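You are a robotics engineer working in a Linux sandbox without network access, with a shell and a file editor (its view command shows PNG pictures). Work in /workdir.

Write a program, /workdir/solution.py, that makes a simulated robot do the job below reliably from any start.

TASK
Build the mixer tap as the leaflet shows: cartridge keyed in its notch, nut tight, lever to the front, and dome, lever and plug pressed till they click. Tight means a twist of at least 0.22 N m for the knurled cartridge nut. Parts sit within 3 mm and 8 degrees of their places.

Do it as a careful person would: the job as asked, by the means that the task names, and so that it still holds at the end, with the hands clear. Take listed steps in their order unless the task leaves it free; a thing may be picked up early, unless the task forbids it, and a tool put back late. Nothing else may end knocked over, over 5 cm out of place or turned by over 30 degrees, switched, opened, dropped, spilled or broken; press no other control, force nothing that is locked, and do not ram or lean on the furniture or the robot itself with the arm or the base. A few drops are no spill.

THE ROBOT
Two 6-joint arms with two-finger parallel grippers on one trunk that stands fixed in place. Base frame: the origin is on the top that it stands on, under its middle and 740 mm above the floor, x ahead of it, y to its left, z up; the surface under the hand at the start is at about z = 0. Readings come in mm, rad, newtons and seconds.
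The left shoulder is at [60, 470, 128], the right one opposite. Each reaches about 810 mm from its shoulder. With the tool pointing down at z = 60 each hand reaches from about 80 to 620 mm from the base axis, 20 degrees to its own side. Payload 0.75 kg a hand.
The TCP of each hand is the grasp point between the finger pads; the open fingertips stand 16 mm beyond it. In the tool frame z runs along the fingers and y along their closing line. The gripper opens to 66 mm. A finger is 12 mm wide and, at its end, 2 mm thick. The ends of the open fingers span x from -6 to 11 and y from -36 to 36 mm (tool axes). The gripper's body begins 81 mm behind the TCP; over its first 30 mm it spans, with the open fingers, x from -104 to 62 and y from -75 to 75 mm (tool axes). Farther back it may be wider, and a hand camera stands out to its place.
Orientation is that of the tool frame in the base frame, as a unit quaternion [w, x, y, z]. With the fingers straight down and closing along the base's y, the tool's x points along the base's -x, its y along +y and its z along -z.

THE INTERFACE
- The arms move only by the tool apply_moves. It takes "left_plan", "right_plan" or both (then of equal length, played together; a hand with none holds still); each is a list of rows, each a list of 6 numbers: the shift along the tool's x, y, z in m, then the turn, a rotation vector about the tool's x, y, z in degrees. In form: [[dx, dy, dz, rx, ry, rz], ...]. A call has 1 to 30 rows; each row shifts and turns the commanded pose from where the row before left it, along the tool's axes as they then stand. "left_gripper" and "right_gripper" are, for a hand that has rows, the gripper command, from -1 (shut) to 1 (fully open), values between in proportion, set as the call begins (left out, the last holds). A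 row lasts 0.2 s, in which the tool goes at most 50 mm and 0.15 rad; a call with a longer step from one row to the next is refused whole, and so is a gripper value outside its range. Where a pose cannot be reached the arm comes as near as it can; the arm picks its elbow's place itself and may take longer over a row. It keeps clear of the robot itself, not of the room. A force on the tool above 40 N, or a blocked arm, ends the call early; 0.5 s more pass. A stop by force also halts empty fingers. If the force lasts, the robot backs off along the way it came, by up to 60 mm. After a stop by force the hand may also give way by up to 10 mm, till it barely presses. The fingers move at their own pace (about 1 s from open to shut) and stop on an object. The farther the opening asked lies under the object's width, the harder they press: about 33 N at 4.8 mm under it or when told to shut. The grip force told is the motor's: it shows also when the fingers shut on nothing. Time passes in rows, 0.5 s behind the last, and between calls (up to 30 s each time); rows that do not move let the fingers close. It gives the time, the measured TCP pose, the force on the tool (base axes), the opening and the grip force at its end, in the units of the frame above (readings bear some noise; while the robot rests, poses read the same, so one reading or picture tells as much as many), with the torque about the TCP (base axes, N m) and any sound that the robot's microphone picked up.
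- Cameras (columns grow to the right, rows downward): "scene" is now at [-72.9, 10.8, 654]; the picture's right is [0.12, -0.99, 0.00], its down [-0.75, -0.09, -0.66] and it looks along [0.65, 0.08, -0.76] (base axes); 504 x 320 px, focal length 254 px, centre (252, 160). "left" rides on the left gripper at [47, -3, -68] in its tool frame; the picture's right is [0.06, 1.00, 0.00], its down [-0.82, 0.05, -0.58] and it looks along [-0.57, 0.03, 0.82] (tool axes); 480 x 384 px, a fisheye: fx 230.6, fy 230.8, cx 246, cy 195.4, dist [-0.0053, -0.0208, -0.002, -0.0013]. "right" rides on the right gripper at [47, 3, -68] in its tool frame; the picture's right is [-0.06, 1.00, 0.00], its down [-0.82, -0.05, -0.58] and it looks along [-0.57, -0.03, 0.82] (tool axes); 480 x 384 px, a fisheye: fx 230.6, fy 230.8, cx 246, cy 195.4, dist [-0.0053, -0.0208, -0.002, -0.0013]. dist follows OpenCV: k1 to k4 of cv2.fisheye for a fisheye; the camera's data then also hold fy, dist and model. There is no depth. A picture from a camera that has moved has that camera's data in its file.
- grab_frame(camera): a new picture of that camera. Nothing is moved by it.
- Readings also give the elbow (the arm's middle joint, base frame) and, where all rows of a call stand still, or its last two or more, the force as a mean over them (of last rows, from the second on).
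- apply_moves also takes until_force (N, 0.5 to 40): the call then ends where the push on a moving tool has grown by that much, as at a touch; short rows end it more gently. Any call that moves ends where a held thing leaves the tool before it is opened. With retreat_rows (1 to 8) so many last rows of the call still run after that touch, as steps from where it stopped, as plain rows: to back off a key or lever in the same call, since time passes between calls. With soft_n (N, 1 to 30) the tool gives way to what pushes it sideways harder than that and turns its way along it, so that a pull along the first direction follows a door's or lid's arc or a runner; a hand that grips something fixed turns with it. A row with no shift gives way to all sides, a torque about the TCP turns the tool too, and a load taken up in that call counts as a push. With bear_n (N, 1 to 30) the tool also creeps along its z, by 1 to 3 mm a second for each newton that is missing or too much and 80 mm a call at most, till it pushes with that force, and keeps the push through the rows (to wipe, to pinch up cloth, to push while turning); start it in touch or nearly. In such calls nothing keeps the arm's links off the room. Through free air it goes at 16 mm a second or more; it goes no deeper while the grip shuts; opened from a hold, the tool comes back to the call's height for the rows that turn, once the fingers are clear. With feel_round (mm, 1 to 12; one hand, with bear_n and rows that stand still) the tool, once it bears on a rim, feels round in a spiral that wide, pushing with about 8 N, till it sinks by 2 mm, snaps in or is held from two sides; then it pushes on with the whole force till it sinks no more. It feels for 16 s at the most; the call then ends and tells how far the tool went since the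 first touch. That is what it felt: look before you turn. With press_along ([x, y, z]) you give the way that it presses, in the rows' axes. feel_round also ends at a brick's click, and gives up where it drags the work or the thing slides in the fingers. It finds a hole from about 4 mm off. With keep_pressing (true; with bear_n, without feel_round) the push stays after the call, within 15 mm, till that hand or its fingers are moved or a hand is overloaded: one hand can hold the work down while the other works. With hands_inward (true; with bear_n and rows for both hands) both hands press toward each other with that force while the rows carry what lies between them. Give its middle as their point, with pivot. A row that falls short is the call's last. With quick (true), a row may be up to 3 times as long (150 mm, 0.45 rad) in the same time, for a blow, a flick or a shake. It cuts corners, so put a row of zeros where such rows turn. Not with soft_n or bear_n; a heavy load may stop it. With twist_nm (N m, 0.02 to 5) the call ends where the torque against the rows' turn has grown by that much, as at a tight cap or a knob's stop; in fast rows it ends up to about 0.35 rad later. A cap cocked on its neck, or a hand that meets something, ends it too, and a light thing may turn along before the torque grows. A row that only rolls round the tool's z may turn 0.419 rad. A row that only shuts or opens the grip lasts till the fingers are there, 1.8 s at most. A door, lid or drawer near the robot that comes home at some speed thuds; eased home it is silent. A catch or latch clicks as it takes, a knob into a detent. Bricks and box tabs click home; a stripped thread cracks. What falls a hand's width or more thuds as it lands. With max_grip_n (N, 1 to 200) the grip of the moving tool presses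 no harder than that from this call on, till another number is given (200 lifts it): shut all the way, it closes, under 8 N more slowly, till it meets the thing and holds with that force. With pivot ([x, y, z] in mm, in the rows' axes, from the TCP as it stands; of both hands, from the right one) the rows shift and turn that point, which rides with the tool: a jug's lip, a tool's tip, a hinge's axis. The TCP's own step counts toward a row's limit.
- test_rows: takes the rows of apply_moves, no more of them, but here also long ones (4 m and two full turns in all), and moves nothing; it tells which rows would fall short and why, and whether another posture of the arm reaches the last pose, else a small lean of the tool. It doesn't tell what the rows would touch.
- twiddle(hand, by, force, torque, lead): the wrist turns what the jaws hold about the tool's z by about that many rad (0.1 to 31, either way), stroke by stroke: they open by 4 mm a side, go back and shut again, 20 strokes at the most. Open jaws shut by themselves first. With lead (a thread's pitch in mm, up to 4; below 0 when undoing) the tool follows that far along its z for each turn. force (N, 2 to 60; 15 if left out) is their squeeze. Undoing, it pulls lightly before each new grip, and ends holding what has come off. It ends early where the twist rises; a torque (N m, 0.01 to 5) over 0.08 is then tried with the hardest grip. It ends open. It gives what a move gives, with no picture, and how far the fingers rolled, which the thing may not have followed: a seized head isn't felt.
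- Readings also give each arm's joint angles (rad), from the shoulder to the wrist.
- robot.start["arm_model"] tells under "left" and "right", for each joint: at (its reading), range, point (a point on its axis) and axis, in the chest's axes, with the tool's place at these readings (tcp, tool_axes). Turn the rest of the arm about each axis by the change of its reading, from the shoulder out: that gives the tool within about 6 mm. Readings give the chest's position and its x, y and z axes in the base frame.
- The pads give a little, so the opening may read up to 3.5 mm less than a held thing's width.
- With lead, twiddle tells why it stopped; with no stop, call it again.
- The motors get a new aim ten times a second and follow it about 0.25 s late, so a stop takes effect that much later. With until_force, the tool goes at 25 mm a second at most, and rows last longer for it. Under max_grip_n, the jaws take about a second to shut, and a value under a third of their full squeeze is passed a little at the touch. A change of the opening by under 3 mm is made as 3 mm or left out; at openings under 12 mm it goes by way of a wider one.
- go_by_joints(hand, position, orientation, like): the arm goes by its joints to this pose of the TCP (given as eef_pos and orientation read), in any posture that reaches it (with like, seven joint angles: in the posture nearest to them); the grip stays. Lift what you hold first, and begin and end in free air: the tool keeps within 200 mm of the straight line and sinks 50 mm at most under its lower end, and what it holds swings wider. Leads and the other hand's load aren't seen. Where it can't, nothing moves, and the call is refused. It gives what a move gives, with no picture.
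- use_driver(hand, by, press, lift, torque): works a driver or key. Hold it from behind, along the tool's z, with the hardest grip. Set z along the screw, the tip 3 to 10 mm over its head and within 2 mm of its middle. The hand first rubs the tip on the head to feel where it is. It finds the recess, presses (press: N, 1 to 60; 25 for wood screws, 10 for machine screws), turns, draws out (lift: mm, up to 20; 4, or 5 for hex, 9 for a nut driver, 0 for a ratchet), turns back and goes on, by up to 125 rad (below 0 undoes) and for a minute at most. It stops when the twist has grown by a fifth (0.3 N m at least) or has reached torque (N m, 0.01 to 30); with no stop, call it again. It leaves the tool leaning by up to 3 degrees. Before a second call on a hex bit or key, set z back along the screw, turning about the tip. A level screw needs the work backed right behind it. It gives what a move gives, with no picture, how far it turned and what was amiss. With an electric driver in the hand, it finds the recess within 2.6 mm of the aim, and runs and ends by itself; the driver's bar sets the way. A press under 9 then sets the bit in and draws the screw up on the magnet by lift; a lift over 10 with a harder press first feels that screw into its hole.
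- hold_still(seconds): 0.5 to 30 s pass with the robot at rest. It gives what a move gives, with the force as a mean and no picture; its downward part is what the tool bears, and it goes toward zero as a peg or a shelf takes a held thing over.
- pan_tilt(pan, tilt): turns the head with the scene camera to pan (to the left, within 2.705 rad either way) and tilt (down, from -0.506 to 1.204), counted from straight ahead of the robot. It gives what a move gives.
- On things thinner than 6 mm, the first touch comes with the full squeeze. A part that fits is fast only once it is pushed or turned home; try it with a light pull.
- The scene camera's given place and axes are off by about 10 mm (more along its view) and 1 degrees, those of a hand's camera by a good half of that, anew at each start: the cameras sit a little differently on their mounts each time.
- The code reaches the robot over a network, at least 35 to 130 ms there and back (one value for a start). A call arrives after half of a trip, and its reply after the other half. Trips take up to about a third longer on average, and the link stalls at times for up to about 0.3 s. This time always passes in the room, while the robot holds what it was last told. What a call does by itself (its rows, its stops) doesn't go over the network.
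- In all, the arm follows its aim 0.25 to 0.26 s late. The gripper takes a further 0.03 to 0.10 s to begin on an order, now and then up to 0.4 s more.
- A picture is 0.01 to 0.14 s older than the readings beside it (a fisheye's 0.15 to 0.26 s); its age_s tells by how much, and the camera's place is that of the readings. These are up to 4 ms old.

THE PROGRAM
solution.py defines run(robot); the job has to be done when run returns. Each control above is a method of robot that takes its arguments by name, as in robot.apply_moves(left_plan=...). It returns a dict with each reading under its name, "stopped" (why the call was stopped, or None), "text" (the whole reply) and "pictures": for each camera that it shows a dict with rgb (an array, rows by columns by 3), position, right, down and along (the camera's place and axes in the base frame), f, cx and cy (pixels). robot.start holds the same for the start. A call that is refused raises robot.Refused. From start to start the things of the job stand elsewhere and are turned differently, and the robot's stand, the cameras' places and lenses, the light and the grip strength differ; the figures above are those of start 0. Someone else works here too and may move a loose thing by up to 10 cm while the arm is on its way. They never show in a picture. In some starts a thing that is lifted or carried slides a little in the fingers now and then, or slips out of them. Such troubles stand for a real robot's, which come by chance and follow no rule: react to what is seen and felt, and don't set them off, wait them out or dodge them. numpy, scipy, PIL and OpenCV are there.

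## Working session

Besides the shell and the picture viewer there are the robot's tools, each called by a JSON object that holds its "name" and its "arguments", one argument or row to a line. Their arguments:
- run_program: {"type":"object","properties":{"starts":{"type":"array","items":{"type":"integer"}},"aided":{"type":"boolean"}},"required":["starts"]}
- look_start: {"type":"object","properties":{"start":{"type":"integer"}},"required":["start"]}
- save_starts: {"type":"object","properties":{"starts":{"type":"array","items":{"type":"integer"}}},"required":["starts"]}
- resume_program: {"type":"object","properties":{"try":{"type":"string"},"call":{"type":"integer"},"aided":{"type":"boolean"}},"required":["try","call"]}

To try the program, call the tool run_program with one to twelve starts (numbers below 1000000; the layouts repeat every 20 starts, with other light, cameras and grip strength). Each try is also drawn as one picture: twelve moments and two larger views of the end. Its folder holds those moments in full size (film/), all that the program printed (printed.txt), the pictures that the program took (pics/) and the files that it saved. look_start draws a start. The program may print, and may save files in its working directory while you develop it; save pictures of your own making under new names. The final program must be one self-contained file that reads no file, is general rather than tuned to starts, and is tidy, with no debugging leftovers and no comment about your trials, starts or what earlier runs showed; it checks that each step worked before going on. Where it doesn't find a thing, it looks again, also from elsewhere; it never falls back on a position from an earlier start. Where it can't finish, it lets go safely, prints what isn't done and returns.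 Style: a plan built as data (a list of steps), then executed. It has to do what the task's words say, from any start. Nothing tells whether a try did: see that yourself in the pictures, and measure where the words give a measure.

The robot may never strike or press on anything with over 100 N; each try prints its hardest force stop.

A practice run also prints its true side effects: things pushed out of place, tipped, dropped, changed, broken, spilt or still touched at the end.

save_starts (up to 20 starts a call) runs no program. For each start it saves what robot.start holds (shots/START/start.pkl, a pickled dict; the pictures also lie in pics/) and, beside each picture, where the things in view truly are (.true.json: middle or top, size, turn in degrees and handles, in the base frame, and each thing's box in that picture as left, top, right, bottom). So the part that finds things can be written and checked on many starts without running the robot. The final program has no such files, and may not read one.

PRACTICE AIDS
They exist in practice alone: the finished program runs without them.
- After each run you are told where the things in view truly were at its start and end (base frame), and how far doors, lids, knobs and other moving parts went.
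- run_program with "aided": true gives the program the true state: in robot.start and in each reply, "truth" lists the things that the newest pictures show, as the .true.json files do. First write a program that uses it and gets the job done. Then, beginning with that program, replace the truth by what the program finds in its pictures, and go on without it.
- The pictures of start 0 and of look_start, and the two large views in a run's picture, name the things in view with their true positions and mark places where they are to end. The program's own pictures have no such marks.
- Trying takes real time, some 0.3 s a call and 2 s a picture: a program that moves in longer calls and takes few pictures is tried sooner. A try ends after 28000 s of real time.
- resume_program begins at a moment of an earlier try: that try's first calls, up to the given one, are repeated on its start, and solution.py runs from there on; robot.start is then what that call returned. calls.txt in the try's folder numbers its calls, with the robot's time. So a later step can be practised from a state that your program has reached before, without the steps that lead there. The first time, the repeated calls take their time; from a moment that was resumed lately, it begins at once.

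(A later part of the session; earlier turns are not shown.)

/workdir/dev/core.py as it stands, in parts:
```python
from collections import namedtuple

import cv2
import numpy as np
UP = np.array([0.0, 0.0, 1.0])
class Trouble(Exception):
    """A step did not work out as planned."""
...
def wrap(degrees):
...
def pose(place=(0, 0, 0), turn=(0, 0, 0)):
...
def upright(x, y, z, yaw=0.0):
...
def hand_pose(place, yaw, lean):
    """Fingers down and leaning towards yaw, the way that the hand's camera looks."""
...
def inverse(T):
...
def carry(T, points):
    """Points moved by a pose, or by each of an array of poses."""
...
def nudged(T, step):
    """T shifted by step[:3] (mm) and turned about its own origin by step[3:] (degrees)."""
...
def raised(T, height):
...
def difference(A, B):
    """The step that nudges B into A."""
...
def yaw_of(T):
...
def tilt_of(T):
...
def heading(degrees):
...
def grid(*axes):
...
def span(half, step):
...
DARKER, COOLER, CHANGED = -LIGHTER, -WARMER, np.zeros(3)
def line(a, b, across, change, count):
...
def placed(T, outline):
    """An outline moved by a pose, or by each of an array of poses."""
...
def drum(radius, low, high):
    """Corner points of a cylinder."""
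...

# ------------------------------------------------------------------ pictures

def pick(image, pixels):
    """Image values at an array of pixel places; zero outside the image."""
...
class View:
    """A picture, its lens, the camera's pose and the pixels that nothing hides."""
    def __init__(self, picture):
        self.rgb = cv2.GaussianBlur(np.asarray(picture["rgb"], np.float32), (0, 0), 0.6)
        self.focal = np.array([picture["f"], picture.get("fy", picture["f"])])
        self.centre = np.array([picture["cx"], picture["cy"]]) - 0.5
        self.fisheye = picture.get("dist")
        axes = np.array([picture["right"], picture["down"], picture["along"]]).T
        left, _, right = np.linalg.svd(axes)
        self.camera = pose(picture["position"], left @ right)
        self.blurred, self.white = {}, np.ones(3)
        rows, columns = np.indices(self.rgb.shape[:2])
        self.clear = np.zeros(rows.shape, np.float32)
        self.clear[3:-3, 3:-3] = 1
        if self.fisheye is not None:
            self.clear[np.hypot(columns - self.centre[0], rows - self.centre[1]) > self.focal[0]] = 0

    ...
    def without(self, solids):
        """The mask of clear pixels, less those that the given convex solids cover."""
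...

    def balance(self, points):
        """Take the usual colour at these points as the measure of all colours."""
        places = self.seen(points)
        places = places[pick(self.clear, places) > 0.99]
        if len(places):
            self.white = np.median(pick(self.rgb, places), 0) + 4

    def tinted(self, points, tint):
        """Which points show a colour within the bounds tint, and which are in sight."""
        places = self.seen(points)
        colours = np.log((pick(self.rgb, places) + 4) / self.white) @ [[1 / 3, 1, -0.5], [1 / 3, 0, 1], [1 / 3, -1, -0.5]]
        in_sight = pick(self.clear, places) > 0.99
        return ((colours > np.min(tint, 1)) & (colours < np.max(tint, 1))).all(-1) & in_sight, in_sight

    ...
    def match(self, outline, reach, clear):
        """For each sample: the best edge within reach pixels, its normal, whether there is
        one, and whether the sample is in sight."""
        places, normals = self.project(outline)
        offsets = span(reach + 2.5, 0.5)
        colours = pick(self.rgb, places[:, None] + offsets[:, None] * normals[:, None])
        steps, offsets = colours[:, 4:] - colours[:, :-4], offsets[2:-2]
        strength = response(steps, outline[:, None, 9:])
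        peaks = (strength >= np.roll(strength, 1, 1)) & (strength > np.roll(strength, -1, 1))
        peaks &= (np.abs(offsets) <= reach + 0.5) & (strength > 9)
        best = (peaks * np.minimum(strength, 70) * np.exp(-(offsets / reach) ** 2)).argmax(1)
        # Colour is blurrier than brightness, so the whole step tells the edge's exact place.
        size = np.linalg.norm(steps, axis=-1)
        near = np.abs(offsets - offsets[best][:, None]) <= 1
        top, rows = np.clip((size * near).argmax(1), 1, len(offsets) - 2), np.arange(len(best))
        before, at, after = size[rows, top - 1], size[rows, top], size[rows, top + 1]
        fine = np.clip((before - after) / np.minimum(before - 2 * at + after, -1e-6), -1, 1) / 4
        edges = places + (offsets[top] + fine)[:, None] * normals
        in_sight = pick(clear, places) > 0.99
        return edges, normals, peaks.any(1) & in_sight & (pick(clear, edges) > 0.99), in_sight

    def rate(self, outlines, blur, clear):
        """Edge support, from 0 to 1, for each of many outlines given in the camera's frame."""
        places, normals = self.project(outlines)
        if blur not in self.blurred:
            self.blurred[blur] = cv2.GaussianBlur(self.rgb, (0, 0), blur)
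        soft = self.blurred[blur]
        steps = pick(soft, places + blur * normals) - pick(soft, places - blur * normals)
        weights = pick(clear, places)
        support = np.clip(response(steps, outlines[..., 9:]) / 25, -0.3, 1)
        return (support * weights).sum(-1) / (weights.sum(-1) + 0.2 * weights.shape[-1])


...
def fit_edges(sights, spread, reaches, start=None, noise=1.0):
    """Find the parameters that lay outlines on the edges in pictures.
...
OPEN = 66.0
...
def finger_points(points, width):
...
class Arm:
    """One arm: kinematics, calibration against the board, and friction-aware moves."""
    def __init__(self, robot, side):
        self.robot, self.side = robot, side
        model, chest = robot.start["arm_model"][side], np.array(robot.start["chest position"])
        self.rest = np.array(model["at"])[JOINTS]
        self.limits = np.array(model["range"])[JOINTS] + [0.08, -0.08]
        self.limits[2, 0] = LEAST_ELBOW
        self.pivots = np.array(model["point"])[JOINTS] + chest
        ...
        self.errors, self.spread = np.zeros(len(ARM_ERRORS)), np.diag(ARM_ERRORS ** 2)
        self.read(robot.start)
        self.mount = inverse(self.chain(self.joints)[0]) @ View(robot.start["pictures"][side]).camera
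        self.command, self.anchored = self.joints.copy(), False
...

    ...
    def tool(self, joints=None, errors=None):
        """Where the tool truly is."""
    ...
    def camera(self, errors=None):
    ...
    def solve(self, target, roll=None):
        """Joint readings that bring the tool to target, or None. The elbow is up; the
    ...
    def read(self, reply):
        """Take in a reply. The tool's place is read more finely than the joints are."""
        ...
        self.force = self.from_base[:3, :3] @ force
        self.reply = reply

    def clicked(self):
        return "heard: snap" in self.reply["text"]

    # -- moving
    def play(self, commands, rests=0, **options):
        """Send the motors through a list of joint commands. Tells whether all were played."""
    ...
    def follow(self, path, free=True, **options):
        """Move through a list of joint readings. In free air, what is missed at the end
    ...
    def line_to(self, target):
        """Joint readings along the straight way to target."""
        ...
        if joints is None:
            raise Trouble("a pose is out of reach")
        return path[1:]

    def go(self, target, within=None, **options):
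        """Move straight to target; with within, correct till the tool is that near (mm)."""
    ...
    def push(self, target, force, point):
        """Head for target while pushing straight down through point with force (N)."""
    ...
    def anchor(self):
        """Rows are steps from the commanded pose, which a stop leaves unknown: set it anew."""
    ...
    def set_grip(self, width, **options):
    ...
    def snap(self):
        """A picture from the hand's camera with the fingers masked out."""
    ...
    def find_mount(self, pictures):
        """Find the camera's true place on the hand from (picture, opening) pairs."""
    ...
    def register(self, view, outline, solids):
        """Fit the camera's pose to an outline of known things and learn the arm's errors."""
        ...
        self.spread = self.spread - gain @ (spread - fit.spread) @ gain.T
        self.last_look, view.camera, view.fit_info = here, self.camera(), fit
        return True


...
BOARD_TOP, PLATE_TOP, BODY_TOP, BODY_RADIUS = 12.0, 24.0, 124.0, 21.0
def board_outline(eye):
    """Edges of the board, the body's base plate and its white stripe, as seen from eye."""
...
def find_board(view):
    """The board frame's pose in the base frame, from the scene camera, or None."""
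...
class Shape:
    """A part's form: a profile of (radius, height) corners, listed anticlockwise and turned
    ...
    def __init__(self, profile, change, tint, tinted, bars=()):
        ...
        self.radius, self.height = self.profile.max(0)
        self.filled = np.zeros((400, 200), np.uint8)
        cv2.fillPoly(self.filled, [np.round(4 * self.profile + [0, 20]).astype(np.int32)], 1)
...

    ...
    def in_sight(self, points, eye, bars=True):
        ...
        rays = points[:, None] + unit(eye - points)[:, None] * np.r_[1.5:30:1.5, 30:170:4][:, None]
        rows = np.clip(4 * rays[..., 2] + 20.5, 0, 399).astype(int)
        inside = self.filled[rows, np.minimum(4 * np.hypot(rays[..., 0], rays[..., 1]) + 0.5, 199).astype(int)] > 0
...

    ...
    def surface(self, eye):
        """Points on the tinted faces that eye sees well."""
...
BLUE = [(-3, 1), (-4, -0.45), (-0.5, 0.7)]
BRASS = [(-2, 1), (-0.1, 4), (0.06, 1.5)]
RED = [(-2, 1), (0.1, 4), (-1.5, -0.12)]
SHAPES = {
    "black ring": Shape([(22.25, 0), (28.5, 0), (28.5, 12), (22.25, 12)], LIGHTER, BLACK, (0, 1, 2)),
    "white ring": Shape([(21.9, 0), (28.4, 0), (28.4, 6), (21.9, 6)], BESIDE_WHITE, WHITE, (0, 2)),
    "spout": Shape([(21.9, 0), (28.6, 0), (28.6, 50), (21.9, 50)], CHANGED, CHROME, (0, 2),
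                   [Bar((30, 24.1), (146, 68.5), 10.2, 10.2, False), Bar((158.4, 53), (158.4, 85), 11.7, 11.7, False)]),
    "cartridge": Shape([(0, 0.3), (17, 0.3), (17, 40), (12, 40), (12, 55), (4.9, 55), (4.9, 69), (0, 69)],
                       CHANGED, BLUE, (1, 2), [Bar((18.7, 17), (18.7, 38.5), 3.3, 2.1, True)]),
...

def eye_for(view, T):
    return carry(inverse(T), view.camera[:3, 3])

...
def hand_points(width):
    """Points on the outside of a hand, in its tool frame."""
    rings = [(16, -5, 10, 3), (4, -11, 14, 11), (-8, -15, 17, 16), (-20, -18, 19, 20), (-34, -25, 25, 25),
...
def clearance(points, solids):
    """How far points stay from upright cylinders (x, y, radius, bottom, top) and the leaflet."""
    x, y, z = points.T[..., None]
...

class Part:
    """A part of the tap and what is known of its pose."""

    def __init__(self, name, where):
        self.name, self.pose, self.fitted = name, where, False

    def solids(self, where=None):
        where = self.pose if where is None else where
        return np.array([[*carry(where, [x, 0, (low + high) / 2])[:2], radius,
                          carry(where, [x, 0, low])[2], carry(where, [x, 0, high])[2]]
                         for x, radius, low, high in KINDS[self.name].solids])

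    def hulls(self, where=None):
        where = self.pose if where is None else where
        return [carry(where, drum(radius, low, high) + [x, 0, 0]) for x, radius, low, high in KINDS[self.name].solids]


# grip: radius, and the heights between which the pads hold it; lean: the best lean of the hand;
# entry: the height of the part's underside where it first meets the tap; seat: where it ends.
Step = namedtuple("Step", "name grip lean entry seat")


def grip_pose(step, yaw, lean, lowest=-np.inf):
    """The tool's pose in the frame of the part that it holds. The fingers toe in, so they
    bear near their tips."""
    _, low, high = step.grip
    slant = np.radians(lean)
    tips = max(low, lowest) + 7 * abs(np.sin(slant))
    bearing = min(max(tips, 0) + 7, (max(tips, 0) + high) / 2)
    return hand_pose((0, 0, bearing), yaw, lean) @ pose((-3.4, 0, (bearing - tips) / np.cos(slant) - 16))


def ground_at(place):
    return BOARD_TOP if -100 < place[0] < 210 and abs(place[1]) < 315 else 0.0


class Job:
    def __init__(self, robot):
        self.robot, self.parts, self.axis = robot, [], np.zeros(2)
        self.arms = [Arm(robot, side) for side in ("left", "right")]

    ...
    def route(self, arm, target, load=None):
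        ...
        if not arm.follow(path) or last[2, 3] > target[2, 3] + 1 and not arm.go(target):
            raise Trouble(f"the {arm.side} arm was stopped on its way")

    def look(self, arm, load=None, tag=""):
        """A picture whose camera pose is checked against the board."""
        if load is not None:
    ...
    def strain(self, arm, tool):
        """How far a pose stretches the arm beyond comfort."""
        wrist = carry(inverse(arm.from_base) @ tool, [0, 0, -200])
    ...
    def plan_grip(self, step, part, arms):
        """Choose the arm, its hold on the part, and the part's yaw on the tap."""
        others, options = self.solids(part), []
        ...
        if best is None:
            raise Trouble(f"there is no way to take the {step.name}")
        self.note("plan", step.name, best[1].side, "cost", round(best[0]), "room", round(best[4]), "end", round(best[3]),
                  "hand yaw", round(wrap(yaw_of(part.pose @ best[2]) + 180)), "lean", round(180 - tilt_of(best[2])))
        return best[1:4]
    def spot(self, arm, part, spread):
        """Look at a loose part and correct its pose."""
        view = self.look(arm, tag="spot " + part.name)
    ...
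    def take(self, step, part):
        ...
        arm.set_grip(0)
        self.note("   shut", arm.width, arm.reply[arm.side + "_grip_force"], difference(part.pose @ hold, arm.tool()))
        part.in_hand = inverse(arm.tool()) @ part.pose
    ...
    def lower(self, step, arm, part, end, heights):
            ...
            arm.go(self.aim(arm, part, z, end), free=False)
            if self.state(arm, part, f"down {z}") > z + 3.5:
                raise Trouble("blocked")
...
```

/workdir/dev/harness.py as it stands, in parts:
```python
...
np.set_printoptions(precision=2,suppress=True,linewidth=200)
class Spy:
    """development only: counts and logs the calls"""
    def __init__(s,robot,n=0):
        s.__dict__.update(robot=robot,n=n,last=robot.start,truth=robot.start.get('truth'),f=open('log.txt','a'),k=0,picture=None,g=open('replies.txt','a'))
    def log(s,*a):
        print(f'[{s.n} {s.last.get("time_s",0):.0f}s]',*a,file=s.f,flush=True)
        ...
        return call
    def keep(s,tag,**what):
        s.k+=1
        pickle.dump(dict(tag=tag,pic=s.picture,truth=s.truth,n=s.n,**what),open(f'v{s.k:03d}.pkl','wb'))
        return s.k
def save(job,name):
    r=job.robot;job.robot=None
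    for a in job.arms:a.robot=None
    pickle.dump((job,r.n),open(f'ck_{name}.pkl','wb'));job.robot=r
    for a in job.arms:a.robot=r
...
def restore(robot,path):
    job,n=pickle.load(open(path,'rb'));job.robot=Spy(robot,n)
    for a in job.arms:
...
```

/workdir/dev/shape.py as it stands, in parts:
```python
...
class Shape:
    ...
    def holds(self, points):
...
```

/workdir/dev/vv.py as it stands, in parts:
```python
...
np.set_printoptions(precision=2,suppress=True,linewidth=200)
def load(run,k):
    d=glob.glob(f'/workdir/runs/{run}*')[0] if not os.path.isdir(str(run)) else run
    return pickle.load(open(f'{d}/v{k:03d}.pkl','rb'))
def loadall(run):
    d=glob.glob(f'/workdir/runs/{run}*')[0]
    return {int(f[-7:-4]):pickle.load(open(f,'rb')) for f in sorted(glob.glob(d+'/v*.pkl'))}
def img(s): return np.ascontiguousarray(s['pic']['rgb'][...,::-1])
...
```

View /tmp/a.png

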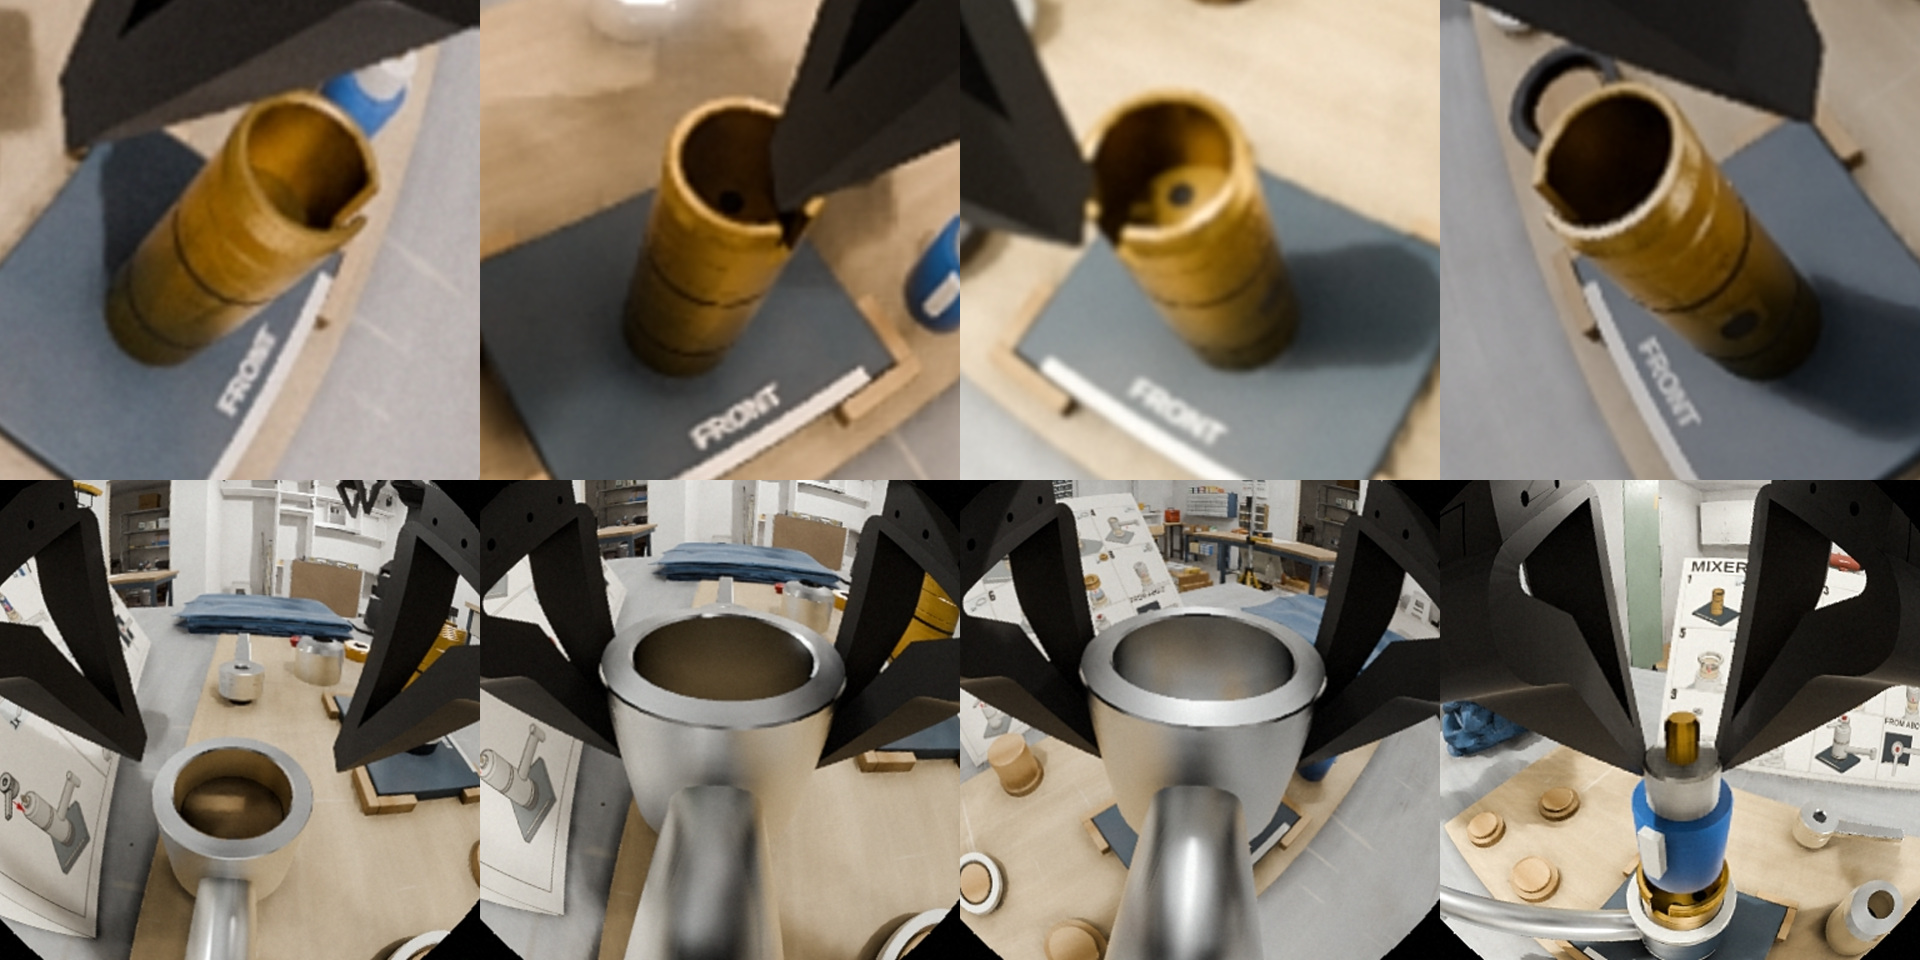

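```bash
cd /workdir && python - <<'EOF'
p='src/e_kinds.py';s=open(p).read()
s=s.replace("np.zeros((400, 200), np.uint8)","np.zeros((440, 200), np.uint8)").replace("+ 20.5, 0, 399)","+ 20.5, 0, 439)")
s=s.replace('''SHAPES = {
''','''SHAPES = {
    "body": Shape([(0, 0), (21, 0), (20.8, 99.8), (17.9, 99.6), (17.9, 68), (0, 68)], CHANGED, BRASS, (1,)),
''')
a=s.index('def eye_for')
s=s[:a]+'''class Part:
    """A part of the tap and what is known of its pose."""

    def __init__(self, name, where, fitted=False):
        self.name, self.shape, self.pose, self.fitted = name, SHAPES[name], where, fitted
        self.in_hand, self.snapped = None, False

    def hulls(self, where=None):
        return [carry(self.pose if where is None else where, hull) for hull in self.shape.hulls]

    def solids(self):
        """Upright cylinders (x, y, radius, bottom, top) that hold the part."""
        middles = [(hull.min(0) + hull.max(0))[:2] / 2 for hull in self.hulls()]
        return np.array([[*middle, np.linalg.norm(hull[:, :2] - middle, axis=1).max(), hull[:, 2].min(), hull[:, 2].max()]
                         for middle, hull in zip(middles, self.hulls())])


# ------------------------------------------------------------------ finding parts

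# A sight is a view, the mask of its pixels to use, and the parts that may stand in the way.
Sight = namedtuple("Sight", "view clear hiders")
Find = namedtuple("Find", "merit pose share hits")


def eye_for(view, T):
    return carry(inverse(T), view.camera[:3, 3])


def unhidden(sight, T, samples):
    """The samples, given in the frame T, that no other part hides."""
    for part in sight.hiders:
        points = carry(inverse(part.pose) @ T, samples[:, :3])
        samples = samples[part.shape.in_sight(points, eye_for(sight.view, part.pose))]
    return samples


def refit(sights, shape, guess, spread, reaches=(4, 3, 2, 2)):
    """Fit a part's outline to pictures. Gives its pose and the fit."""
    def prepared(sight):
        outline = unhidden(sight, guess, shape.outline(eye_for(sight.view, guess)))
        to_camera = inverse(sight.view.camera)
        return sight.view, sight.clear, lambda step: placed(to_camera @ nudged(guess, step), outline)

    fit = fit_edges([prepared(sight) for sight in sights], spread, reaches)
    return nudged(guess, fit.values), fit


def tint_share(sights, shape, poses):
    """For each of some neighbouring poses: the share of the part's faces that has its colour."""
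    middle, right, seen = poses[len(poses) // 2], np.zeros(len(poses)), 1.0
    for sight in sights:
        faces = unhidden(sight, middle, shape.surface(eye_for(sight.view, middle)))
        tinted, in_sight = sight.view.tinted(carry(poses, faces), shape.tint, sight.clear)
        right, seen = right + tinted.sum(1), seen + in_sight.sum(1) + 0.1 * len(faces)
    return right / seen


def support(sights, shape, poses, blur=2, bars=True):
    """For each of some neighbouring poses: how well the pictures' edges bear it out."""
    middle, total = poses[len(poses) // 2], 0
    for sight in sights:
        outline = unhidden(sight, middle, shape.outline(eye_for(sight.view, middle), bars))
        total += sight.view.rate(placed(inverse(sight.view.camera) @ poses, outline[::len(outline) // 70 + 1]),
                                 blur, sight.clear)
    return total / len(sights)


def shifted(T, shifts):
    return T + np.pad(shifts[:, :, None], ((0, 0), (0, 1), (3, 0)))


def best_sights(sights, place, count):
    """The nearest sights that show the space around a place."""
    around = place + drum(25, 0, 25)[::3]
    worth = [pick(clear, view.seen(around)).mean() ** 2 / np.linalg.norm(view.camera[:3, 3] - place)
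             for view, clear, _ in sights]
    return [sights[k] for k in np.argsort(worth)[::-1][:count] if worth[k] > 0.0008]


def judge(sights, shape, guess, spread, reaches=(4, 3, 2)):
    """Fit a part from a guess, and rate the outcome by edges and colour."""
    where, fit = refit(sights, shape, guess, spread, reaches)
    where, fit = refit(sights, shape, where, spread, (3, 2))
    merit = fit.hits / (fit.hits / max(fit.share, 0.01) + 3) * min(1, 0.5 + tint_share(sights, shape, where[None])[0])
    return Find(merit, where, fit.share, fit.hits)


def track(sights, shape, guess, others, spread):
    """Find a part at its expected pose, or at one of some other poses close by."""
    best = judge(sights, shape, guess, spread, (7, 5, 3, 2))
    merits = support(sights, shape, others, 3)
    for _ in range(3):
        other = others[merits.argmax()]
        merits[np.abs(carry(others - other, shape.hulls[0][::6])).max((1, 2)) < 3] = -1
        find = judge(sights, shape, other, spread, (6, 4, 3, 2))
        best = find if find.merit > 1.08 * best.merit else best
    return best


def find_front(sights, shape, guess):
    """The guess, turned to where the pictures show the part's tube, handle or white key."""
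    turns = np.array([upright(0, 0, 0, yaw) for yaw in range(0, 360, 3)])
    if shape.tint is not BLUE:
        merits = [support(sights, shape, guess @ group) for group in np.split(turns, 24)]
        return guess @ turns[np.concatenate(merits).argmax()]
    guess, _ = refit(sights, shape, guess, np.diag([3.0, 3, 3, 2, 2, 0.1]) ** 2)
    keys, contrast = carry(turns, grid([18.5, 20], [-2, 0, 2], [24, 31, 38])), 0
    for view, clear, _ in sights:
        places = view.seen(carry(guess, keys))
        in_sight = shape.in_sight(keys.reshape(-1, 3), eye_for(view, guess), bars=False).reshape(len(turns), -1)
        white = (pick(view.rgb, places) / view.white * [1.25, 1.15, 1]).min(-1)
        beside = np.maximum(np.roll(white, 7, 0), np.roll(white, -7, 0))
        contrast += (np.clip(white - beside, -0.1, 0.4) * in_sight * pick(clear, places)).sum(1)
    return guess @ turns[np.argmax(sum(np.roll(contrast, by) for by in (-1, 0, 1)))]


def search(sights, shape, tiles, count=5):
    """Upright parts of this shape in 64 mm tiles, the likeliest first."""
    guesses = []
    for tile in tiles:
        near = best_sights(sights, tile, 3)
        poses = shifted(pose(tile), grid(span(32, 4), span(32, 4), [0]))
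        tints = tint_share(near, shape, poses)
        if tints.max() > 0.25:
            poses, tints = poses[tints > 0.25], tints[tints > 0.25]
            merits = support(near, shape, poses, bars=False) * (0.5 + tints)
            guesses.append((merits.max(), poses[merits.argmax()]))
    finds = []
    for _, guess in sorted(guesses, key=lambda entry: -entry[0]):
        near = best_sights(sights, guess[:3, 3], 5) if len(finds) < count else []
        if near and all(np.linalg.norm(find.pose[:3, 3] - guess[:3, 3]) > 7 for find in finds):
            if shape.bars:
                guess = find_front(near, shape, guess)
            finds.append(judge(near, shape, guess, np.diag([3.0, 3, 3, 2, 2, 4]) ** 2))
    return sorted(finds, key=lambda find: -find.merit)
'''
open(p,'w').write(s)
p='src/b_view.py';s=open(p).read()
s=s.replace("def tinted(self, points, tint):","def tinted(self, points, tint, clear):").replace("in_sight = pick(self.clear, places) > 0.99\n        return ((colours","in_sight = pick(clear, places) > 0.99\n        return ((colours")
s=s.replace("(weights.sum(-1) + 0.2 * weights.shape[-1])","(weights.sum(-1) + 0.2 * weights.shape[-1] + 1)")
open(p,'w').write(s)
p='src/c_arm.py';s=open(p).read()
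s=s.replace('''        self.read(robot.start)
''','''        self.snaps, self.load = 0, None
        self.read(robot.start)
''')
s=s.replace('''        self.reply = reply

    def clicked(self):
        return "heard: snap" in self.reply["text"]
''','''        self.snaps += any(line.startswith("heard") and "snap" in line for line in reply["text"].splitlines())
        self.reply = reply
''')
s=s.replace('''        self.last_look, view.camera, view.fit_info = here, self.camera(), fit
''','''        self.last_look, view.camera = here, self.camera()
        view.fit_info = fit  #dev
''')
open(p,'w').write(s)
EOF
cat > src/f_job.py <<'EOF'


# ------------------------------------------------------------------ room to move

WOOD = grid(np.arange(-60.0, 180, 20), span(280, 20), [BOARD_TOP])
WOOD = WOOD[(WOOD[:, 0] > 60) | (np.abs(WOOD[:, 1]) > 75)]
# What is fixed to the board or lies beside it, as upright cylinders (x, y, radius, bottom, top).
FIXTURES = np.array([[0, 0, 55, 0, PLATE_TOP], *([x, y, 26, 0, PLATE_TOP] for x in (-38, 38) for y in (-48, 48)),
                     [145, 104, 21, 0, 57], [145, -65, 6, 0, 34], [100, 470, 120, 0, 160]])
# Ways in which a thing may shift between the pads, in the tool frame.
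PADS = np.array([3.4, 0, 9])
SLIPS = np.array([pose(PADS + [x, 0, z], (0, pitch, 0)) @ pose(-PADS)
                  for x, z, pitch in grid(span(8, 2), span(12, 2), span(24, 6))])
SURVEY = [((-10, 190, 220), 0, 0), ((110, 190, 200), 0, 5), ((80, 230, 200), -70, 0), ((70, 90, 200), -50, 10),
          ((-20, 70, 210), -30, 5)]
WIDE_SURVEY = [((-80, 260, 210), -10, -10), ((30, 330, 230), 20, 0), ((150, 280, 210), -40, 0), ((110, 30, 230), 0, -5),
               ((-70, 60, 230), -60, -10)]


def hand_points(width):
    """Points on the outside of a hand, in its tool frame."""
    rings = [(16, -5, 10, 3), (4, -11, 14, 11), (-8, -15, 17, 16), (-20, -18, 19, 20), (-34, -25, 25, 25),
             (-48, -31, 31, 30), (-60, -25, 22, 28)]
    fingers = np.vstack([grid(np.linspace(back, front, 4), [0, thick], [z]) for z, back, front, thick in rings])
    return np.vstack(finger_points(fingers, width) + [
        grid([-24, -2, 20], span(78, 13), [-70, -98]), grid([38, 50, 63], [-11, 0, 11], [-66, -90]),
        grid([-120, -102, -84, -65, -42], [-26, 0, 26], [-88, -135]), grid([-42, 0, 42], [-42, 0, 42], [-150, -200])])


def clearance(points, solids):
    """How far points stay from upright cylinders (x, y, radius, bottom, top) and the leaflet."""
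    x, y, z = points.T[..., None]
    gaps = np.maximum(np.hypot(x - solids[:, 0], y - solids[:, 1]) - solids[:, 2],
                      np.maximum(solids[:, 3] - z, z - solids[:, 4]))
    return min(gaps.min(), (212 + 0.42 * z - x).min())


def ground_at(place):
    return BOARD_TOP if -100 < place[0] < 210 and abs(place[1]) < 315 else 0.0


def grip_pose(step, yaw, lean, lowest=-np.inf):
    """The tool's pose in the frame of the part that it holds. The fingers toe in, so they
    bear near their tips."""
    _, low, high = step.grip
    slant = np.radians(lean)
    tips = max(low, lowest) + 7 * abs(np.sin(slant))
    bearing = min(max(tips, 0) + 7, (max(tips, 0) + high) / 2)
    return hand_pose((0, 0, bearing), yaw, lean) @ pose((-PADS[0], 0, (bearing - tips) / np.cos(slant) - 16))


class Workbench:
    """Both arms and what they know of the things on the board."""

    def __init__(self, robot):
        self.robot = robot
        self.arms = [Arm(robot, side) for side in ("left", "right")]
        self.parts = [Part("body", upright(0, 0, PLATE_TOP), fitted=True)]
        self.guide = self.parts[0]

    def note(self, *words):  #dev
        self.robot.log(*words)  #dev

    def axis(self):
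        """Where the tap's axis stands, by the part on which the next one is centred."""
        return carry(self.guide.pose, [0, 0, self.guide.shape.height])[:2]

    def solids(self, but=None):
        return np.vstack([FIXTURES] + [part.solids() for part in self.parts if part is not but])

    # -- getting about

    def home(self, arm, out=330):
        return hand_pose((-40, out if arm.side == "left" else -out, 260), 0, 0)

    def travel(self, arm, target):
        """Send the other arm home, then go over everything to target."""
        for other in self.arms:
            if other is not arm and np.linalg.norm(other.tool()[:3, 3] - self.home(other)[:3, 3]) > 30:
                self.route(other, self.home(other))
                other.anchor()
        self.route(arm, target)

    def route(self, arm, target):
        start, points, solids = arm.tool(), hand_points(arm.width), self.solids(arm.load)
        if arm.load is not None:
            points = np.vstack([points] + [hull[::2] for hull in arm.load.hulls(arm.load.in_hand)])

        def lifted(T, height):
            while height > T[2, 3] and arm.solve(raised(T, height - T[2, 3])) is None:
                height -= 10
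            return raised(T, max(height - T[2, 3], 0))

        def gap(a, b):
            return min(clearance(carry(arm.tool(joints), points), solids) for joints in np.linspace(a, b, 14))

        if arm.solve(target) is None:
            raise Trouble("a pose is out of reach")
        ways, lowest = [], max(start[2, 3], target[2, 3], 70)
        for detour, height in product(([], [arm.solve(self.home(arm, 200))]), np.arange(lowest, max(lowest + 1, 300), 20)):
            first, last = lifted(start, height), lifted(target, height)
            rise = arm.line_to(first) if first[2, 3] > start[2, 3] + 3 else []
            corners = [(rise or [arm.joints])[-1], *detour, arm.solve(last)]
            ways.append((min(map(gap, corners, corners[1:])), rise + corners[1:], last))
            if ways[-1][0] > 14:
                break
        room, path, last = max(ways, key=lambda way: way[0])
        self.note("route", arm.side, target[:3, 3], "room", round(room), "top", round(last[2, 3]))  #dev
        if not arm.follow(path) or last[2, 3] > target[2, 3] + 1 and not arm.go(target):
            raise Trouble(f"the {arm.side} arm was stopped on its way")

    def strain(self, arm, tool):
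        """How far a pose stretches the arm beyond comfort."""
        wrist = carry(inverse(arm.from_base) @ tool, [0, 0, -200])
        return max(np.linalg.norm(wrist - arm.pivots[1]) - 545, 0)

    def outward(self, arm, place):
        """The bearing of a place from the arm's shoulder."""
        x, y = place[:2] - carry(arm.from_base, arm.pivots[1])[:2]
        return np.degrees(np.arctan2(y, x))

    # -- looking

    def look(self, arm, tag=""):
        """A picture whose camera pose is checked against the board."""
        view = arm.snap()
        before = view.camera  #dev
        if arm.load is not None:
            arm.load.pose = arm.tool() @ arm.load.in_hand
        view.registered = arm.register(view, board_outline(view.camera[:3, 3]),
                                       [hull for part in self.parts for hull in part.hulls()])
        view.balance(WOOD, view.without([hull for part in self.parts for hull in part.hulls()]))
        if arm.load is not None:
            arm.load.pose = arm.tool() @ arm.load.in_hand
        k = self.robot.keep(tag, view=view, side=arm.side, tool=arm.tool(), width=arm.width, parts=[(p.name, p.pose) for p in self.parts])  #dev
        self.note("look", k, tag, view.registered and (round(view.fit_info.hits), round(float(view.fit_info.share), 2)), difference(view.camera, before))  #dev
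        return view

    def sight(self, view, part):
        near = [other for other in self.parts if other is not part and np.linalg.norm(other.pose[:3, 3] - part.pose[:3, 3]) < 250]
        return [Sight(view, view.clear, near)]

    def calibrate(self):
        """Find the board, and where each hand and its camera truly are. Gives the views."""
        board = find_board(View(self.robot.start["pictures"]["scene"]))
        for pan, tilt in ((0.0, 0.9), (0.25, 0.8), (-0.25, 0.8)):
            if board is None:
                self.robot.pan_tilt(pan=pan, tilt=tilt)
                board = find_board(View(self.robot.grab_frame(camera="scene")["pictures"]["scene"]))
        if board is None:
            raise Trouble("the board with the tap body is not in sight")
        views = []
        for arm in self.arms:
            arm.from_base = inverse(board)
            arm.find_mount([(self.robot.start["pictures"][arm.side], OPEN)])
            views.append(self.look(arm, "start"))
            arm.anchor()
        for arm in self.arms:
            arm.follow([arm.solve(self.home(arm))])
        return views

    def tour(self, stops):
        """Views of the board from these stops of the left hand and their mirror images."""
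        views = []
        for (arm, way), (place, yaw, lean) in product(zip(self.arms, (1, -1)), stops):
            if arm.width < OPEN - 3:
                arm.set_grip(OPEN)
            for extra in (0, 25, 50):
                target = hand_pose(np.multiply(place, [1, way, 1]) + extra * UP, yaw * way, lean)
                if arm.solve(target) is not None and clearance(carry(target, hand_points(OPEN)), self.solids()) > 20:
                    self.travel(arm, target)
                    views.append(self.look(arm, "survey"))
                    break
        return views

    def find_loose(self, views, names, tiles):
        """Find the named parts anew in these views."""
        self.parts = [part for part in self.parts if part.fitted]
        tap = [hull for part in self.parts for hull in part.hulls()]
        sights = [Sight(view, view.without(tap), []) for view in views if view.registered]
        finds = [(find, name) for name in set(names) for find in search(sights, SHAPES[name], tiles)]
        for find, name in sorted(finds, key=lambda entry: -entry[0].merit):
            room = min(np.linalg.norm((part.pose - find.pose)[:2, 3]) - part.shape.radius for part in self.parts)
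            known = sum(part.name == name and not part.fitted for part in self.parts)
            if find.merit > 0.42 and known < names.count(name) and room > SHAPES[name].radius - 6:
                self.parts.append(Part(name, find.pose))
                self.note("found", name, find.pose[:3, 3], "yaw", round(yaw_of(find.pose)), "tilt", round(tilt_of(find.pose), 1), round(find.merit, 2))  #dev

    def spot(self, arm, part, reach):
        """Look at a loose part and correct its pose."""
        tilt = 3 if part.name in ("spout", "lever") or tilt_of(part.pose) > 4 else 0.5
        find = track(self.sight(self.look(arm, "spot " + part.name), part), part.shape, part.pose,
                     shifted(part.pose, grid(span(reach, 2), span(reach, 2), [0])), np.diag([3, 3, 1, tilt, tilt, 4]) ** 2)
        self.note("   spot", find.pose[:3, 3], difference(find.pose, part.pose), round(find.hits), round(find.share, 2), round(find.merit, 2), self.robot.true(part.name, find.pose))  #dev
        if find.merit < 0.33:
            raise Trouble(f"the {part.name} is no longer where it was")
        part.pose = find.pose

    def check_hold(self, arm):
        """Look how the part sits in the hand. Gives the view."""
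        part, view = arm.load, self.look(arm, "hold " + arm.load.name)
        axes = np.kron(np.eye(2), arm.tool()[:3, :3])
        find = track(self.sight(view, part), part.shape, part.pose, arm.tool() @ SLIPS @ part.in_hand,
                     axes @ np.diag([2.0, 1, 2, 1.5, 4, 2]) ** 2 @ axes.T)
        self.note("   hold", arm.width, axes.T @ difference(find.pose, part.pose), round(find.hits), round(find.share, 2), round(find.merit, 2), "tilt", round(tilt_of(find.pose), 1), self.robot.true(part.name, find.pose))  #dev
        if arm.width < part.shape.radius or find.merit < 0.3:
            raise Trouble(f"the {part.name} is not in the hand as it should be")
        part.pose, part.in_hand = find.pose, inverse(arm.tool()) @ find.pose
        return view

    def find_axis(self, view):
        where, fit = refit(self.sight(view, self.guide), self.guide.shape, self.guide.pose,
                           np.diag([0.8, 0.8, 0.8, 0.05, 0.05, 0.5]) ** 2, (5, 3, 2, 2))
        self.note("   axis", self.guide.name, where[:3, 3], round(fit.hits), round(fit.share, 2))  #dev
        if fit.hits > 12 and fit.share > 0.35:
            self.guide.pose = where

    def inspect(self, views, step, part, yaw):
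        """Look how far down the tap a part has gone."""
        sights = [sight for view in views for sight in self.sight(view, part)]
        finds = []
        for z in np.arange(step.seat, step.entry + 12, 12):
            part.pose = upright(*self.axis(), z, yaw)
            sights = [sight for view in views for sight in self.sight(view, part)]
            finds.append(track(sights, part.shape, part.pose, shifted(part.pose, grid([0], [0], span(6, 1.5))),
                               np.diag([1.0, 1, 2, 1.5, 1.5, 4]) ** 2))
        find = max(finds, key=lambda entry: entry.merit)
        self.note("   inspect", part.name, find.pose[:3, 3], "tilt", round(tilt_of(find.pose), 1), "yaw", round(yaw_of(find.pose), 1), round(find.hits), round(find.share, 2), np.array([f.merit for f in finds]), self.robot.true(part.name, find.pose))  #dev
        part.pose = find.pose
        return find.merit > 0.3
EOF
cat > src/g_build.py <<'EOF'


# ------------------------------------------------------------------ the job

# grip: the radius at which the pads hold a part, and between which heights; lean: the best
# lean of the hand; yaws: how the part may be turned on the tap; entry: the height of its
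# underside where it first meets the tap; way: the heights through which it is lowered;
# seat: where it ends; top: the opening and the height at which the fingertips press on it;
# finish: what makes it fast.
Step = namedtuple("Step", "name grip lean yaws entry way seat top finish")
PLAN = [
    Step("black ring", (28.4, -1, 12), 15, None, 124, (120, 114, 100, 70, 48), 24, (48, 12), "slide"),
    Step("white ring", (28.4, -3.5, 6), 15, None, 124, (120, 114, 100, 70, 50), 36, (48, 6), "slide"),
    Step("spout", (28.6, 7, 50), 15, (135, 150, 165, 180), 124, (120, 114, 100, 80, 60, 45), 42, (48, 50), "slide"),
    Step("white ring", (28.4, -3.5, 6), 15, None, 124, (120, 114, 106, 99), 92, (48, 6), "slide"),
    Step("cartridge", (17, 23, 40), 15, (180,), 124, (119, 112, 104), 92, (14, 55), "seat"),
    Step("nut", (24.5, 4, 19), 10, None, 144, (134, 126, 120), 116, None, "screw"),
    Step("dome", (29, 18, 36), 10, None, 161, (150, 138, 130, 120, 110, 104), 98.6, (32, 45.3), "click"),
    Step("lever", (20.7, 4, 26), 10, (180,), 162, (159, 155, 151), 148, (24, 25.6), "click"),
    Step("plug", (8.9, 7.5, 13), 10, None, 174, (172, 170), 166, (0, 14.6), "click"),
]
SPOUT_YAW, LEVER_YAW = 270, 180
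NUT_TWIST = 0.42
ATTEMPTS = 6
BOARD_TILES = grid(np.arange(-64.0, 200, 64), span(320, 64), [BOARD_TOP, 20])
TABLE_TILES = np.array([tile for tile in grid(np.arange(-192.0, 260, 64), span(448, 64), [0])
                        if not (-40 < tile[0] < 150 and abs(tile[1]) < 250)])


class Job(Workbench):
    """Builds the tap, one step of the plan after the other."""

    def survey(self, steps, views=()):
        """Find the parts for these steps; the first one may already be on the tap."""
        step, names = steps[0], [step.name for step in steps]
        views, tiles = list(views), BOARD_TILES
        for stops in (SURVEY, WIDE_SURVEY):
            views += self.tour(stops)
            self.find_loose(views, names, tiles)
            if sum(part.name == step.name and not part.fitted for part in self.parts) == names.count(step.name):
                return
            part = Part(step.name, upright(0, 0, step.seat))
            near = [view for view in views if view.registered and np.hypot(*view.camera[:2, 3]) < 220]
            for yaw in step.yaws or (0,):
                if near and self.inspect(near, step, part, yaw):
                    self.parts.append(part)
                    return
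            tiles = np.vstack([BOARD_TILES, TABLE_TILES])

    def next_part(self, step):
        parts = [part for part in self.parts if part.name == step.name and not part.fitted]
        if not parts:
            raise Trouble(f"the {step.name} is nowhere to be seen")
        return min(parts, key=lambda part: np.hypot(*part.pose[:2, 3]))

    def on_tap(self, step, part):
        return np.linalg.norm(part.pose[:2, 3] - self.axis()) < 4 and part.pose[2, 3] < max(step.way[1], step.way[-1] + 2) \
            and tilt_of(part.pose) < 12

    # -- taking a part

    def plan_grip(self, step, part):
        """Choose the arm, its hold on the part, and the part's yaw on the tap."""
        options, lowest = [], ground_at(part.pose[:3, 3]) + 1.5 - part.pose[2, 3]
        for arm in self.arms:
            outward = [self.outward(arm, place) for place in (part.pose[:2, 3], self.axis())]
            for yaw, lean in grid(np.arange(-180, 180, 10), np.arange(0, 36, 5)):
                hold = grip_pose(step, yaw, lean, lowest)
                for end in step.yaws or [outward[1] - yaw]:
                    over = upright(*self.axis(), step.entry + 25, end) @ hold
                    cost = 0.6 * abs(lean - step.lean) + 0.06 * abs(wrap(yaw_of(part.pose) + yaw - outward[0])) \
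                        + 0.08 * abs(wrap(end + yaw - outward[1])) + 0.4 * self.strain(arm, over) \
                        + 0.4 * self.strain(arm, raised(part.pose @ hold, 50))
                    if step.name == "cartridge":
                        cost += 0.15 * abs(wrap(yaw - 180))
                    elif part.shape.bars:
                        cost += 0.15 * abs(abs(abs(yaw) - 90) - 90)
                    options.append((cost, arm, hold, end))
        hand, best = hand_points(min(2 * step.grip[0] + 22, OPEN)), None
        solids = np.vstack([self.solids(part), part.solids()[1:]])
        for cost, arm, hold, end in sorted(options, key=lambda option: option[0]):
            if best is not None and cost > best[0]:
                break
            take, put = part.pose @ hold, upright(*self.axis(), step.entry, end) @ hold
            if any(arm.solve(T) is None for T in (take, raised(take, 55), put, raised(put, 25))):
                continue
            room = min(clearance(carry(raised(take, up), hand), solids) for up in (0, 25, 50))
            cost += 2 * max(10 - room, 0)
            if room > 0 and (best is None or cost < best[0]):
                best = (cost, arm, hold, end)
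                best_room = room  #dev
        if best is None:
            raise Trouble(f"there is no way to take the {step.name}")
        self.note("plan", step.name, best[1].side, "cost", round(best[0]), "room", round(best_room), "end", round(best[3]), "hand yaw", round(wrap(yaw_of(part.pose @ best[2]) + 180)), "lean", round(180 - tilt_of(best[2])))  #dev
        return best[1:]

    def take(self, step, part):
        """Pick a part up. Gives the arm and the yaw that the part is to have on the tap."""
        arm, hold, end = self.plan_grip(step, part)
        depth = part.shape.height - step.grip[1] if step.name != "cartridge" else 20
        arm.set_grip(min(2 * step.grip[0] + 22, OPEN))
        self.travel(arm, raised(part.pose @ hold, depth + 40))
        self.spot(arm, part, 12)
        arm.go(raised(part.pose @ hold, depth + 12))
        self.spot(arm, part, 6)
        arm.go(raised(part.pose @ hold, depth + 5), within=1.5)
        if not arm.go(part.pose @ hold, within=1.3):
            raise Trouble(f"the fingers met something beside the {step.name}")
        self.spot(arm, part, 4)
        if np.linalg.norm(difference(part.pose @ hold, arm.tool())[:3]) > 2:
            arm.go(part.pose @ hold, within=1.3)
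        self.note("   at", difference(part.pose @ hold, arm.tool()))  #dev
        arm.set_grip(0)
        self.note("   shut", arm.width, arm.reply[arm.side + "_grip_force"], difference(part.pose @ hold, arm.tool()))  #dev
        arm.load, part.in_hand = part, inverse(arm.tool()) @ part.pose
        self.check_hold(arm)
        if abs(arm.width - 2 * step.grip[0] + 1) > 3.5:
            raise Trouble(f"the {step.name} was not gripped across its middle")
        for lift in (10, 15, 15, 15) if step.name == "spout" else (12, 20):
            if not arm.go(upright(*(part.pose[:3, 3] + UP * lift), yaw_of(part.pose)) @ inverse(part.in_hand), free=False):
                raise Trouble(f"the {step.name} could not be lifted")
            self.check_hold(arm)
        return arm, end

    def let_go(self, arm, rise):
        """Open the hand a little and draw it straight up."""
        part, arm.load = arm.load, None
        if part is not None:
            part.pose, part.in_hand = arm.tool() @ part.in_hand, None
        arm.set_grip(min(arm.width + 14, OPEN))
        while rise > 5 and arm.solve(raised(arm.tool(), rise)) is None:
            rise -= 5
        arm.go(raised(arm.tool(), rise))

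    def put_down(self, arm):
        """Stand what the hand holds on a free spot of the board."""
        part, options = arm.load, []
        points = np.vstack([hand_points(OPEN)] + part.hulls(part.in_hand))
        now, solids = arm.tool() @ part.in_hand, self.solids(part)
        for x, y, turn in grid(np.arange(-30, 150, 20), span(240, 20), span(90, 45)):
            target = upright(x, y, BOARD_TOP + 1, yaw_of(now) + turn) @ inverse(part.in_hand)
            room = min(clearance(carry(target, points), solids), 25)
            options.append((room - 0.03 * np.hypot(x - now[0, 3], y - now[1, 3]) - 0.03 * abs(turn), target))
        for _, target in sorted(options, key=lambda option: -option[0]):
            if arm.solve(target) is not None and arm.solve(raised(target, 40)) is not None:
                target = raised(target, max(BOARD_TOP + 1 - carry(target, points)[:, 2].min(), 0))
                self.travel(arm, raised(target, 15))
                arm.go(target, free=False)
                break
        self.let_go(arm, 50)

    def clear_hands(self, step):
        """After a mishap: put down what is held and take both hands home."""
        for arm in self.arms:
            arm.set_grip(0 if arm.load is not None else arm.width, max_grip_n=200)
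            if arm.load is not None:
                arm.load.pose = arm.tool() @ arm.load.in_hand
                low = arm.load.pose[2, 3] < ground_at(arm.load.pose[:3, 3]) + 12
                if arm.width > 4 and not low and not self.on_tap(step, arm.load):
                    self.put_down(arm)
                else:
                    self.let_go(arm, 40)
        for arm in sorted(self.arms, key=lambda arm: abs(arm.tool()[1, 3])):
            self.route(arm, self.home(arm))
            arm.anchor()

    # -- putting it on

    def aim(self, arm, z, yaw, shift=(0, 0)):
        return upright(*(self.axis() + shift), z, yaw) @ inverse(arm.load.in_hand)

    def height(self, arm):
        return (arm.tool() @ arm.load.in_hand)[2, 3]

    def thread(self, step, arm, end, shift):
        """Line the held part up with the tap and lower it. Tells whether it went on."""
        arm.go(self.aim(arm, step.entry + 10, end, shift))
        arm.go(self.aim(arm, step.entry + 6, end, shift))
        self.find_axis(self.check_hold(arm))
        arm.go(self.aim(arm, step.entry + 3, end, shift), within=1.2)
        self.state(arm, "over")  #dev
        for z in step.way:
            went = arm.go(self.aim(arm, z, end, shift if z > step.entry - 6 else (0, 0)), free=False)
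            self.state(arm, f"down {z}")  #dev
            if went and self.height(arm) > z + 2.5:
                went = arm.go(self.aim(arm, z - 1.5, end, shift), free=False)
                self.state(arm, f"again {z}")  #dev
            if not went or self.height(arm) > z + 3:
                return False
            if z == step.way[1]:
                self.check_hold(arm)
                if self.height(arm) > z + 3:
                    return False
        return True

    def state(self, arm, what):  #dev
        where = arm.tool() @ arm.load.in_hand  #dev
        self.note("   ", what, where[:3, 3] - [*self.axis(), 0], "tilt", round(tilt_of(where), 1), "yaw", round(yaw_of(where), 1), "F", arm.force, "w", arm.width)  #dev

    def put_on(self, step, part):
        arm, end = self.take(step, part)
        self.travel(arm, self.aim(arm, step.entry + 22, end))
        self.find_axis(self.check_hold(arm))
        for shift in np.vstack([np.zeros((2, 2)), 1.3 * heading(np.array([0, 180, 90, 270]))[:, :2]]):
            if self.thread(step, arm, end, shift):
                break
            arm.go(self.aim(arm, max(self.height(arm), step.entry) + 8, end), free=False)
            self.check_hold(arm)
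        else:
            raise Trouble(f"the {step.name} does not go on")
        if step.finish == "click":
            snaps = arm.snaps
            for force in (0, 4, 8, 12, 15):
                z = self.height(arm)
                went = arm.push(self.aim(arm, z - 2, end), force, np.r_[self.axis(), z])
                self.state(arm, f"push {force}")  #dev
                if not went or arm.snaps > snaps:
                    break
            part.snapped = arm.snaps > snaps
            arm.go(arm.tool(), free=False)
        self.let_go(arm, max(step.entry + 25 - arm.tool()[2, 3], 25) if step.entry < 150 else 30)
        self.check_place(arm, step, part)

    def check_place(self, arm, step, part):
        if not self.inspect([self.look(arm, "check " + step.name)], step, part, yaw_of(part.pose)) or not self.on_tap(step, part):
            raise Trouble(f"the {step.name} is not on the tap")

    # -- making it fast

    def press(self, step, part, forces):
        """Press a part down with the fingertips, ever harder, till it is home."""
        (width, top), options = step.top, []
        low = max(part.pose[2, 3] + top, 50)
        for arm, lean in product(self.arms, (5, 10, 15, 20, 25)):
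            hold = hand_pose((0, 0, 0), self.outward(arm, self.axis()), lean) @ pose((-9, 0, -16))
            over = pose((*self.axis(), max(low, step.entry) + 25)) @ hold
            if arm.solve(over) is not None:
                options.append((lean + self.strain(arm, over) + 0.02 * np.linalg.norm(arm.tool()[:3, 3] - over[:3, 3]), arm, hold))
        _, arm, hold = min(options, key=lambda option: option[0])

        def tips_at(z):
            return pose((*self.axis(), z)) @ hold

        def tips():
            return (arm.tool() @ inverse(hold))[2, 3]

        self.travel(arm, tips_at(max(low, step.entry) + 22))
        self.find_axis(self.look(arm, "press " + step.name))
        arm.set_grip(width)
        arm.go(tips_at(low + 9))
        arm.go(tips_at(low + 4), within=1.2)
        snaps = arm.snaps
        for force in forces:
            z = tips()
            went = arm.push(tips_at(max(z - 2, 50)), force, np.r_[self.axis(), z])
            self.note("   press", force, (arm.tool() @ inverse(hold))[:3, 3] - [*self.axis(), top], arm.force, arm.width)  #dev
            home = step.finish != "click" and tips() < step.seat + top + 1 and z - tips() < 0.4
            if not went or arm.snaps > snaps or home:
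                break
        part.snapped |= arm.snaps > snaps
        arm.go(tips_at(tips() + 8), free=False)
        self.let_go(arm, max(step.entry + 25 - arm.tool()[2, 3], 15))
        self.check_place(arm, step, part)

    def slide(self, step, part):
        if part.pose[2, 3] > step.seat + 2.5:
            self.press(step, part, (0, 2, 4, 4, 6, 6, 6, 6))

    def seat(self, step, part):
        self.press(step, part, (0, 0, 4, 8, 12, 15, 18, 21, 24, 27, 30, 33, 36))

    def click(self, step, part):
        if not part.snapped:
            self.press(step, part, (0, 0, 4, 8, 12, 16, 20, 24, 28, 32, 36, 42, 48))
        if not part.snapped:
            raise Trouble(f"the {step.name} has not clicked")

    def screw(self, step, part):
        """Turn the nut down stroke by stroke with the wrist's roll, then tighten it."""
        def around(arm, z):
            return hand_pose((*self.axis(), z + 19), self.outward(arm, self.axis()), 0)

        def roll(angle, **options):
            return arm.play([np.r_[arm.command[:5], angle]], rests=2, **options)

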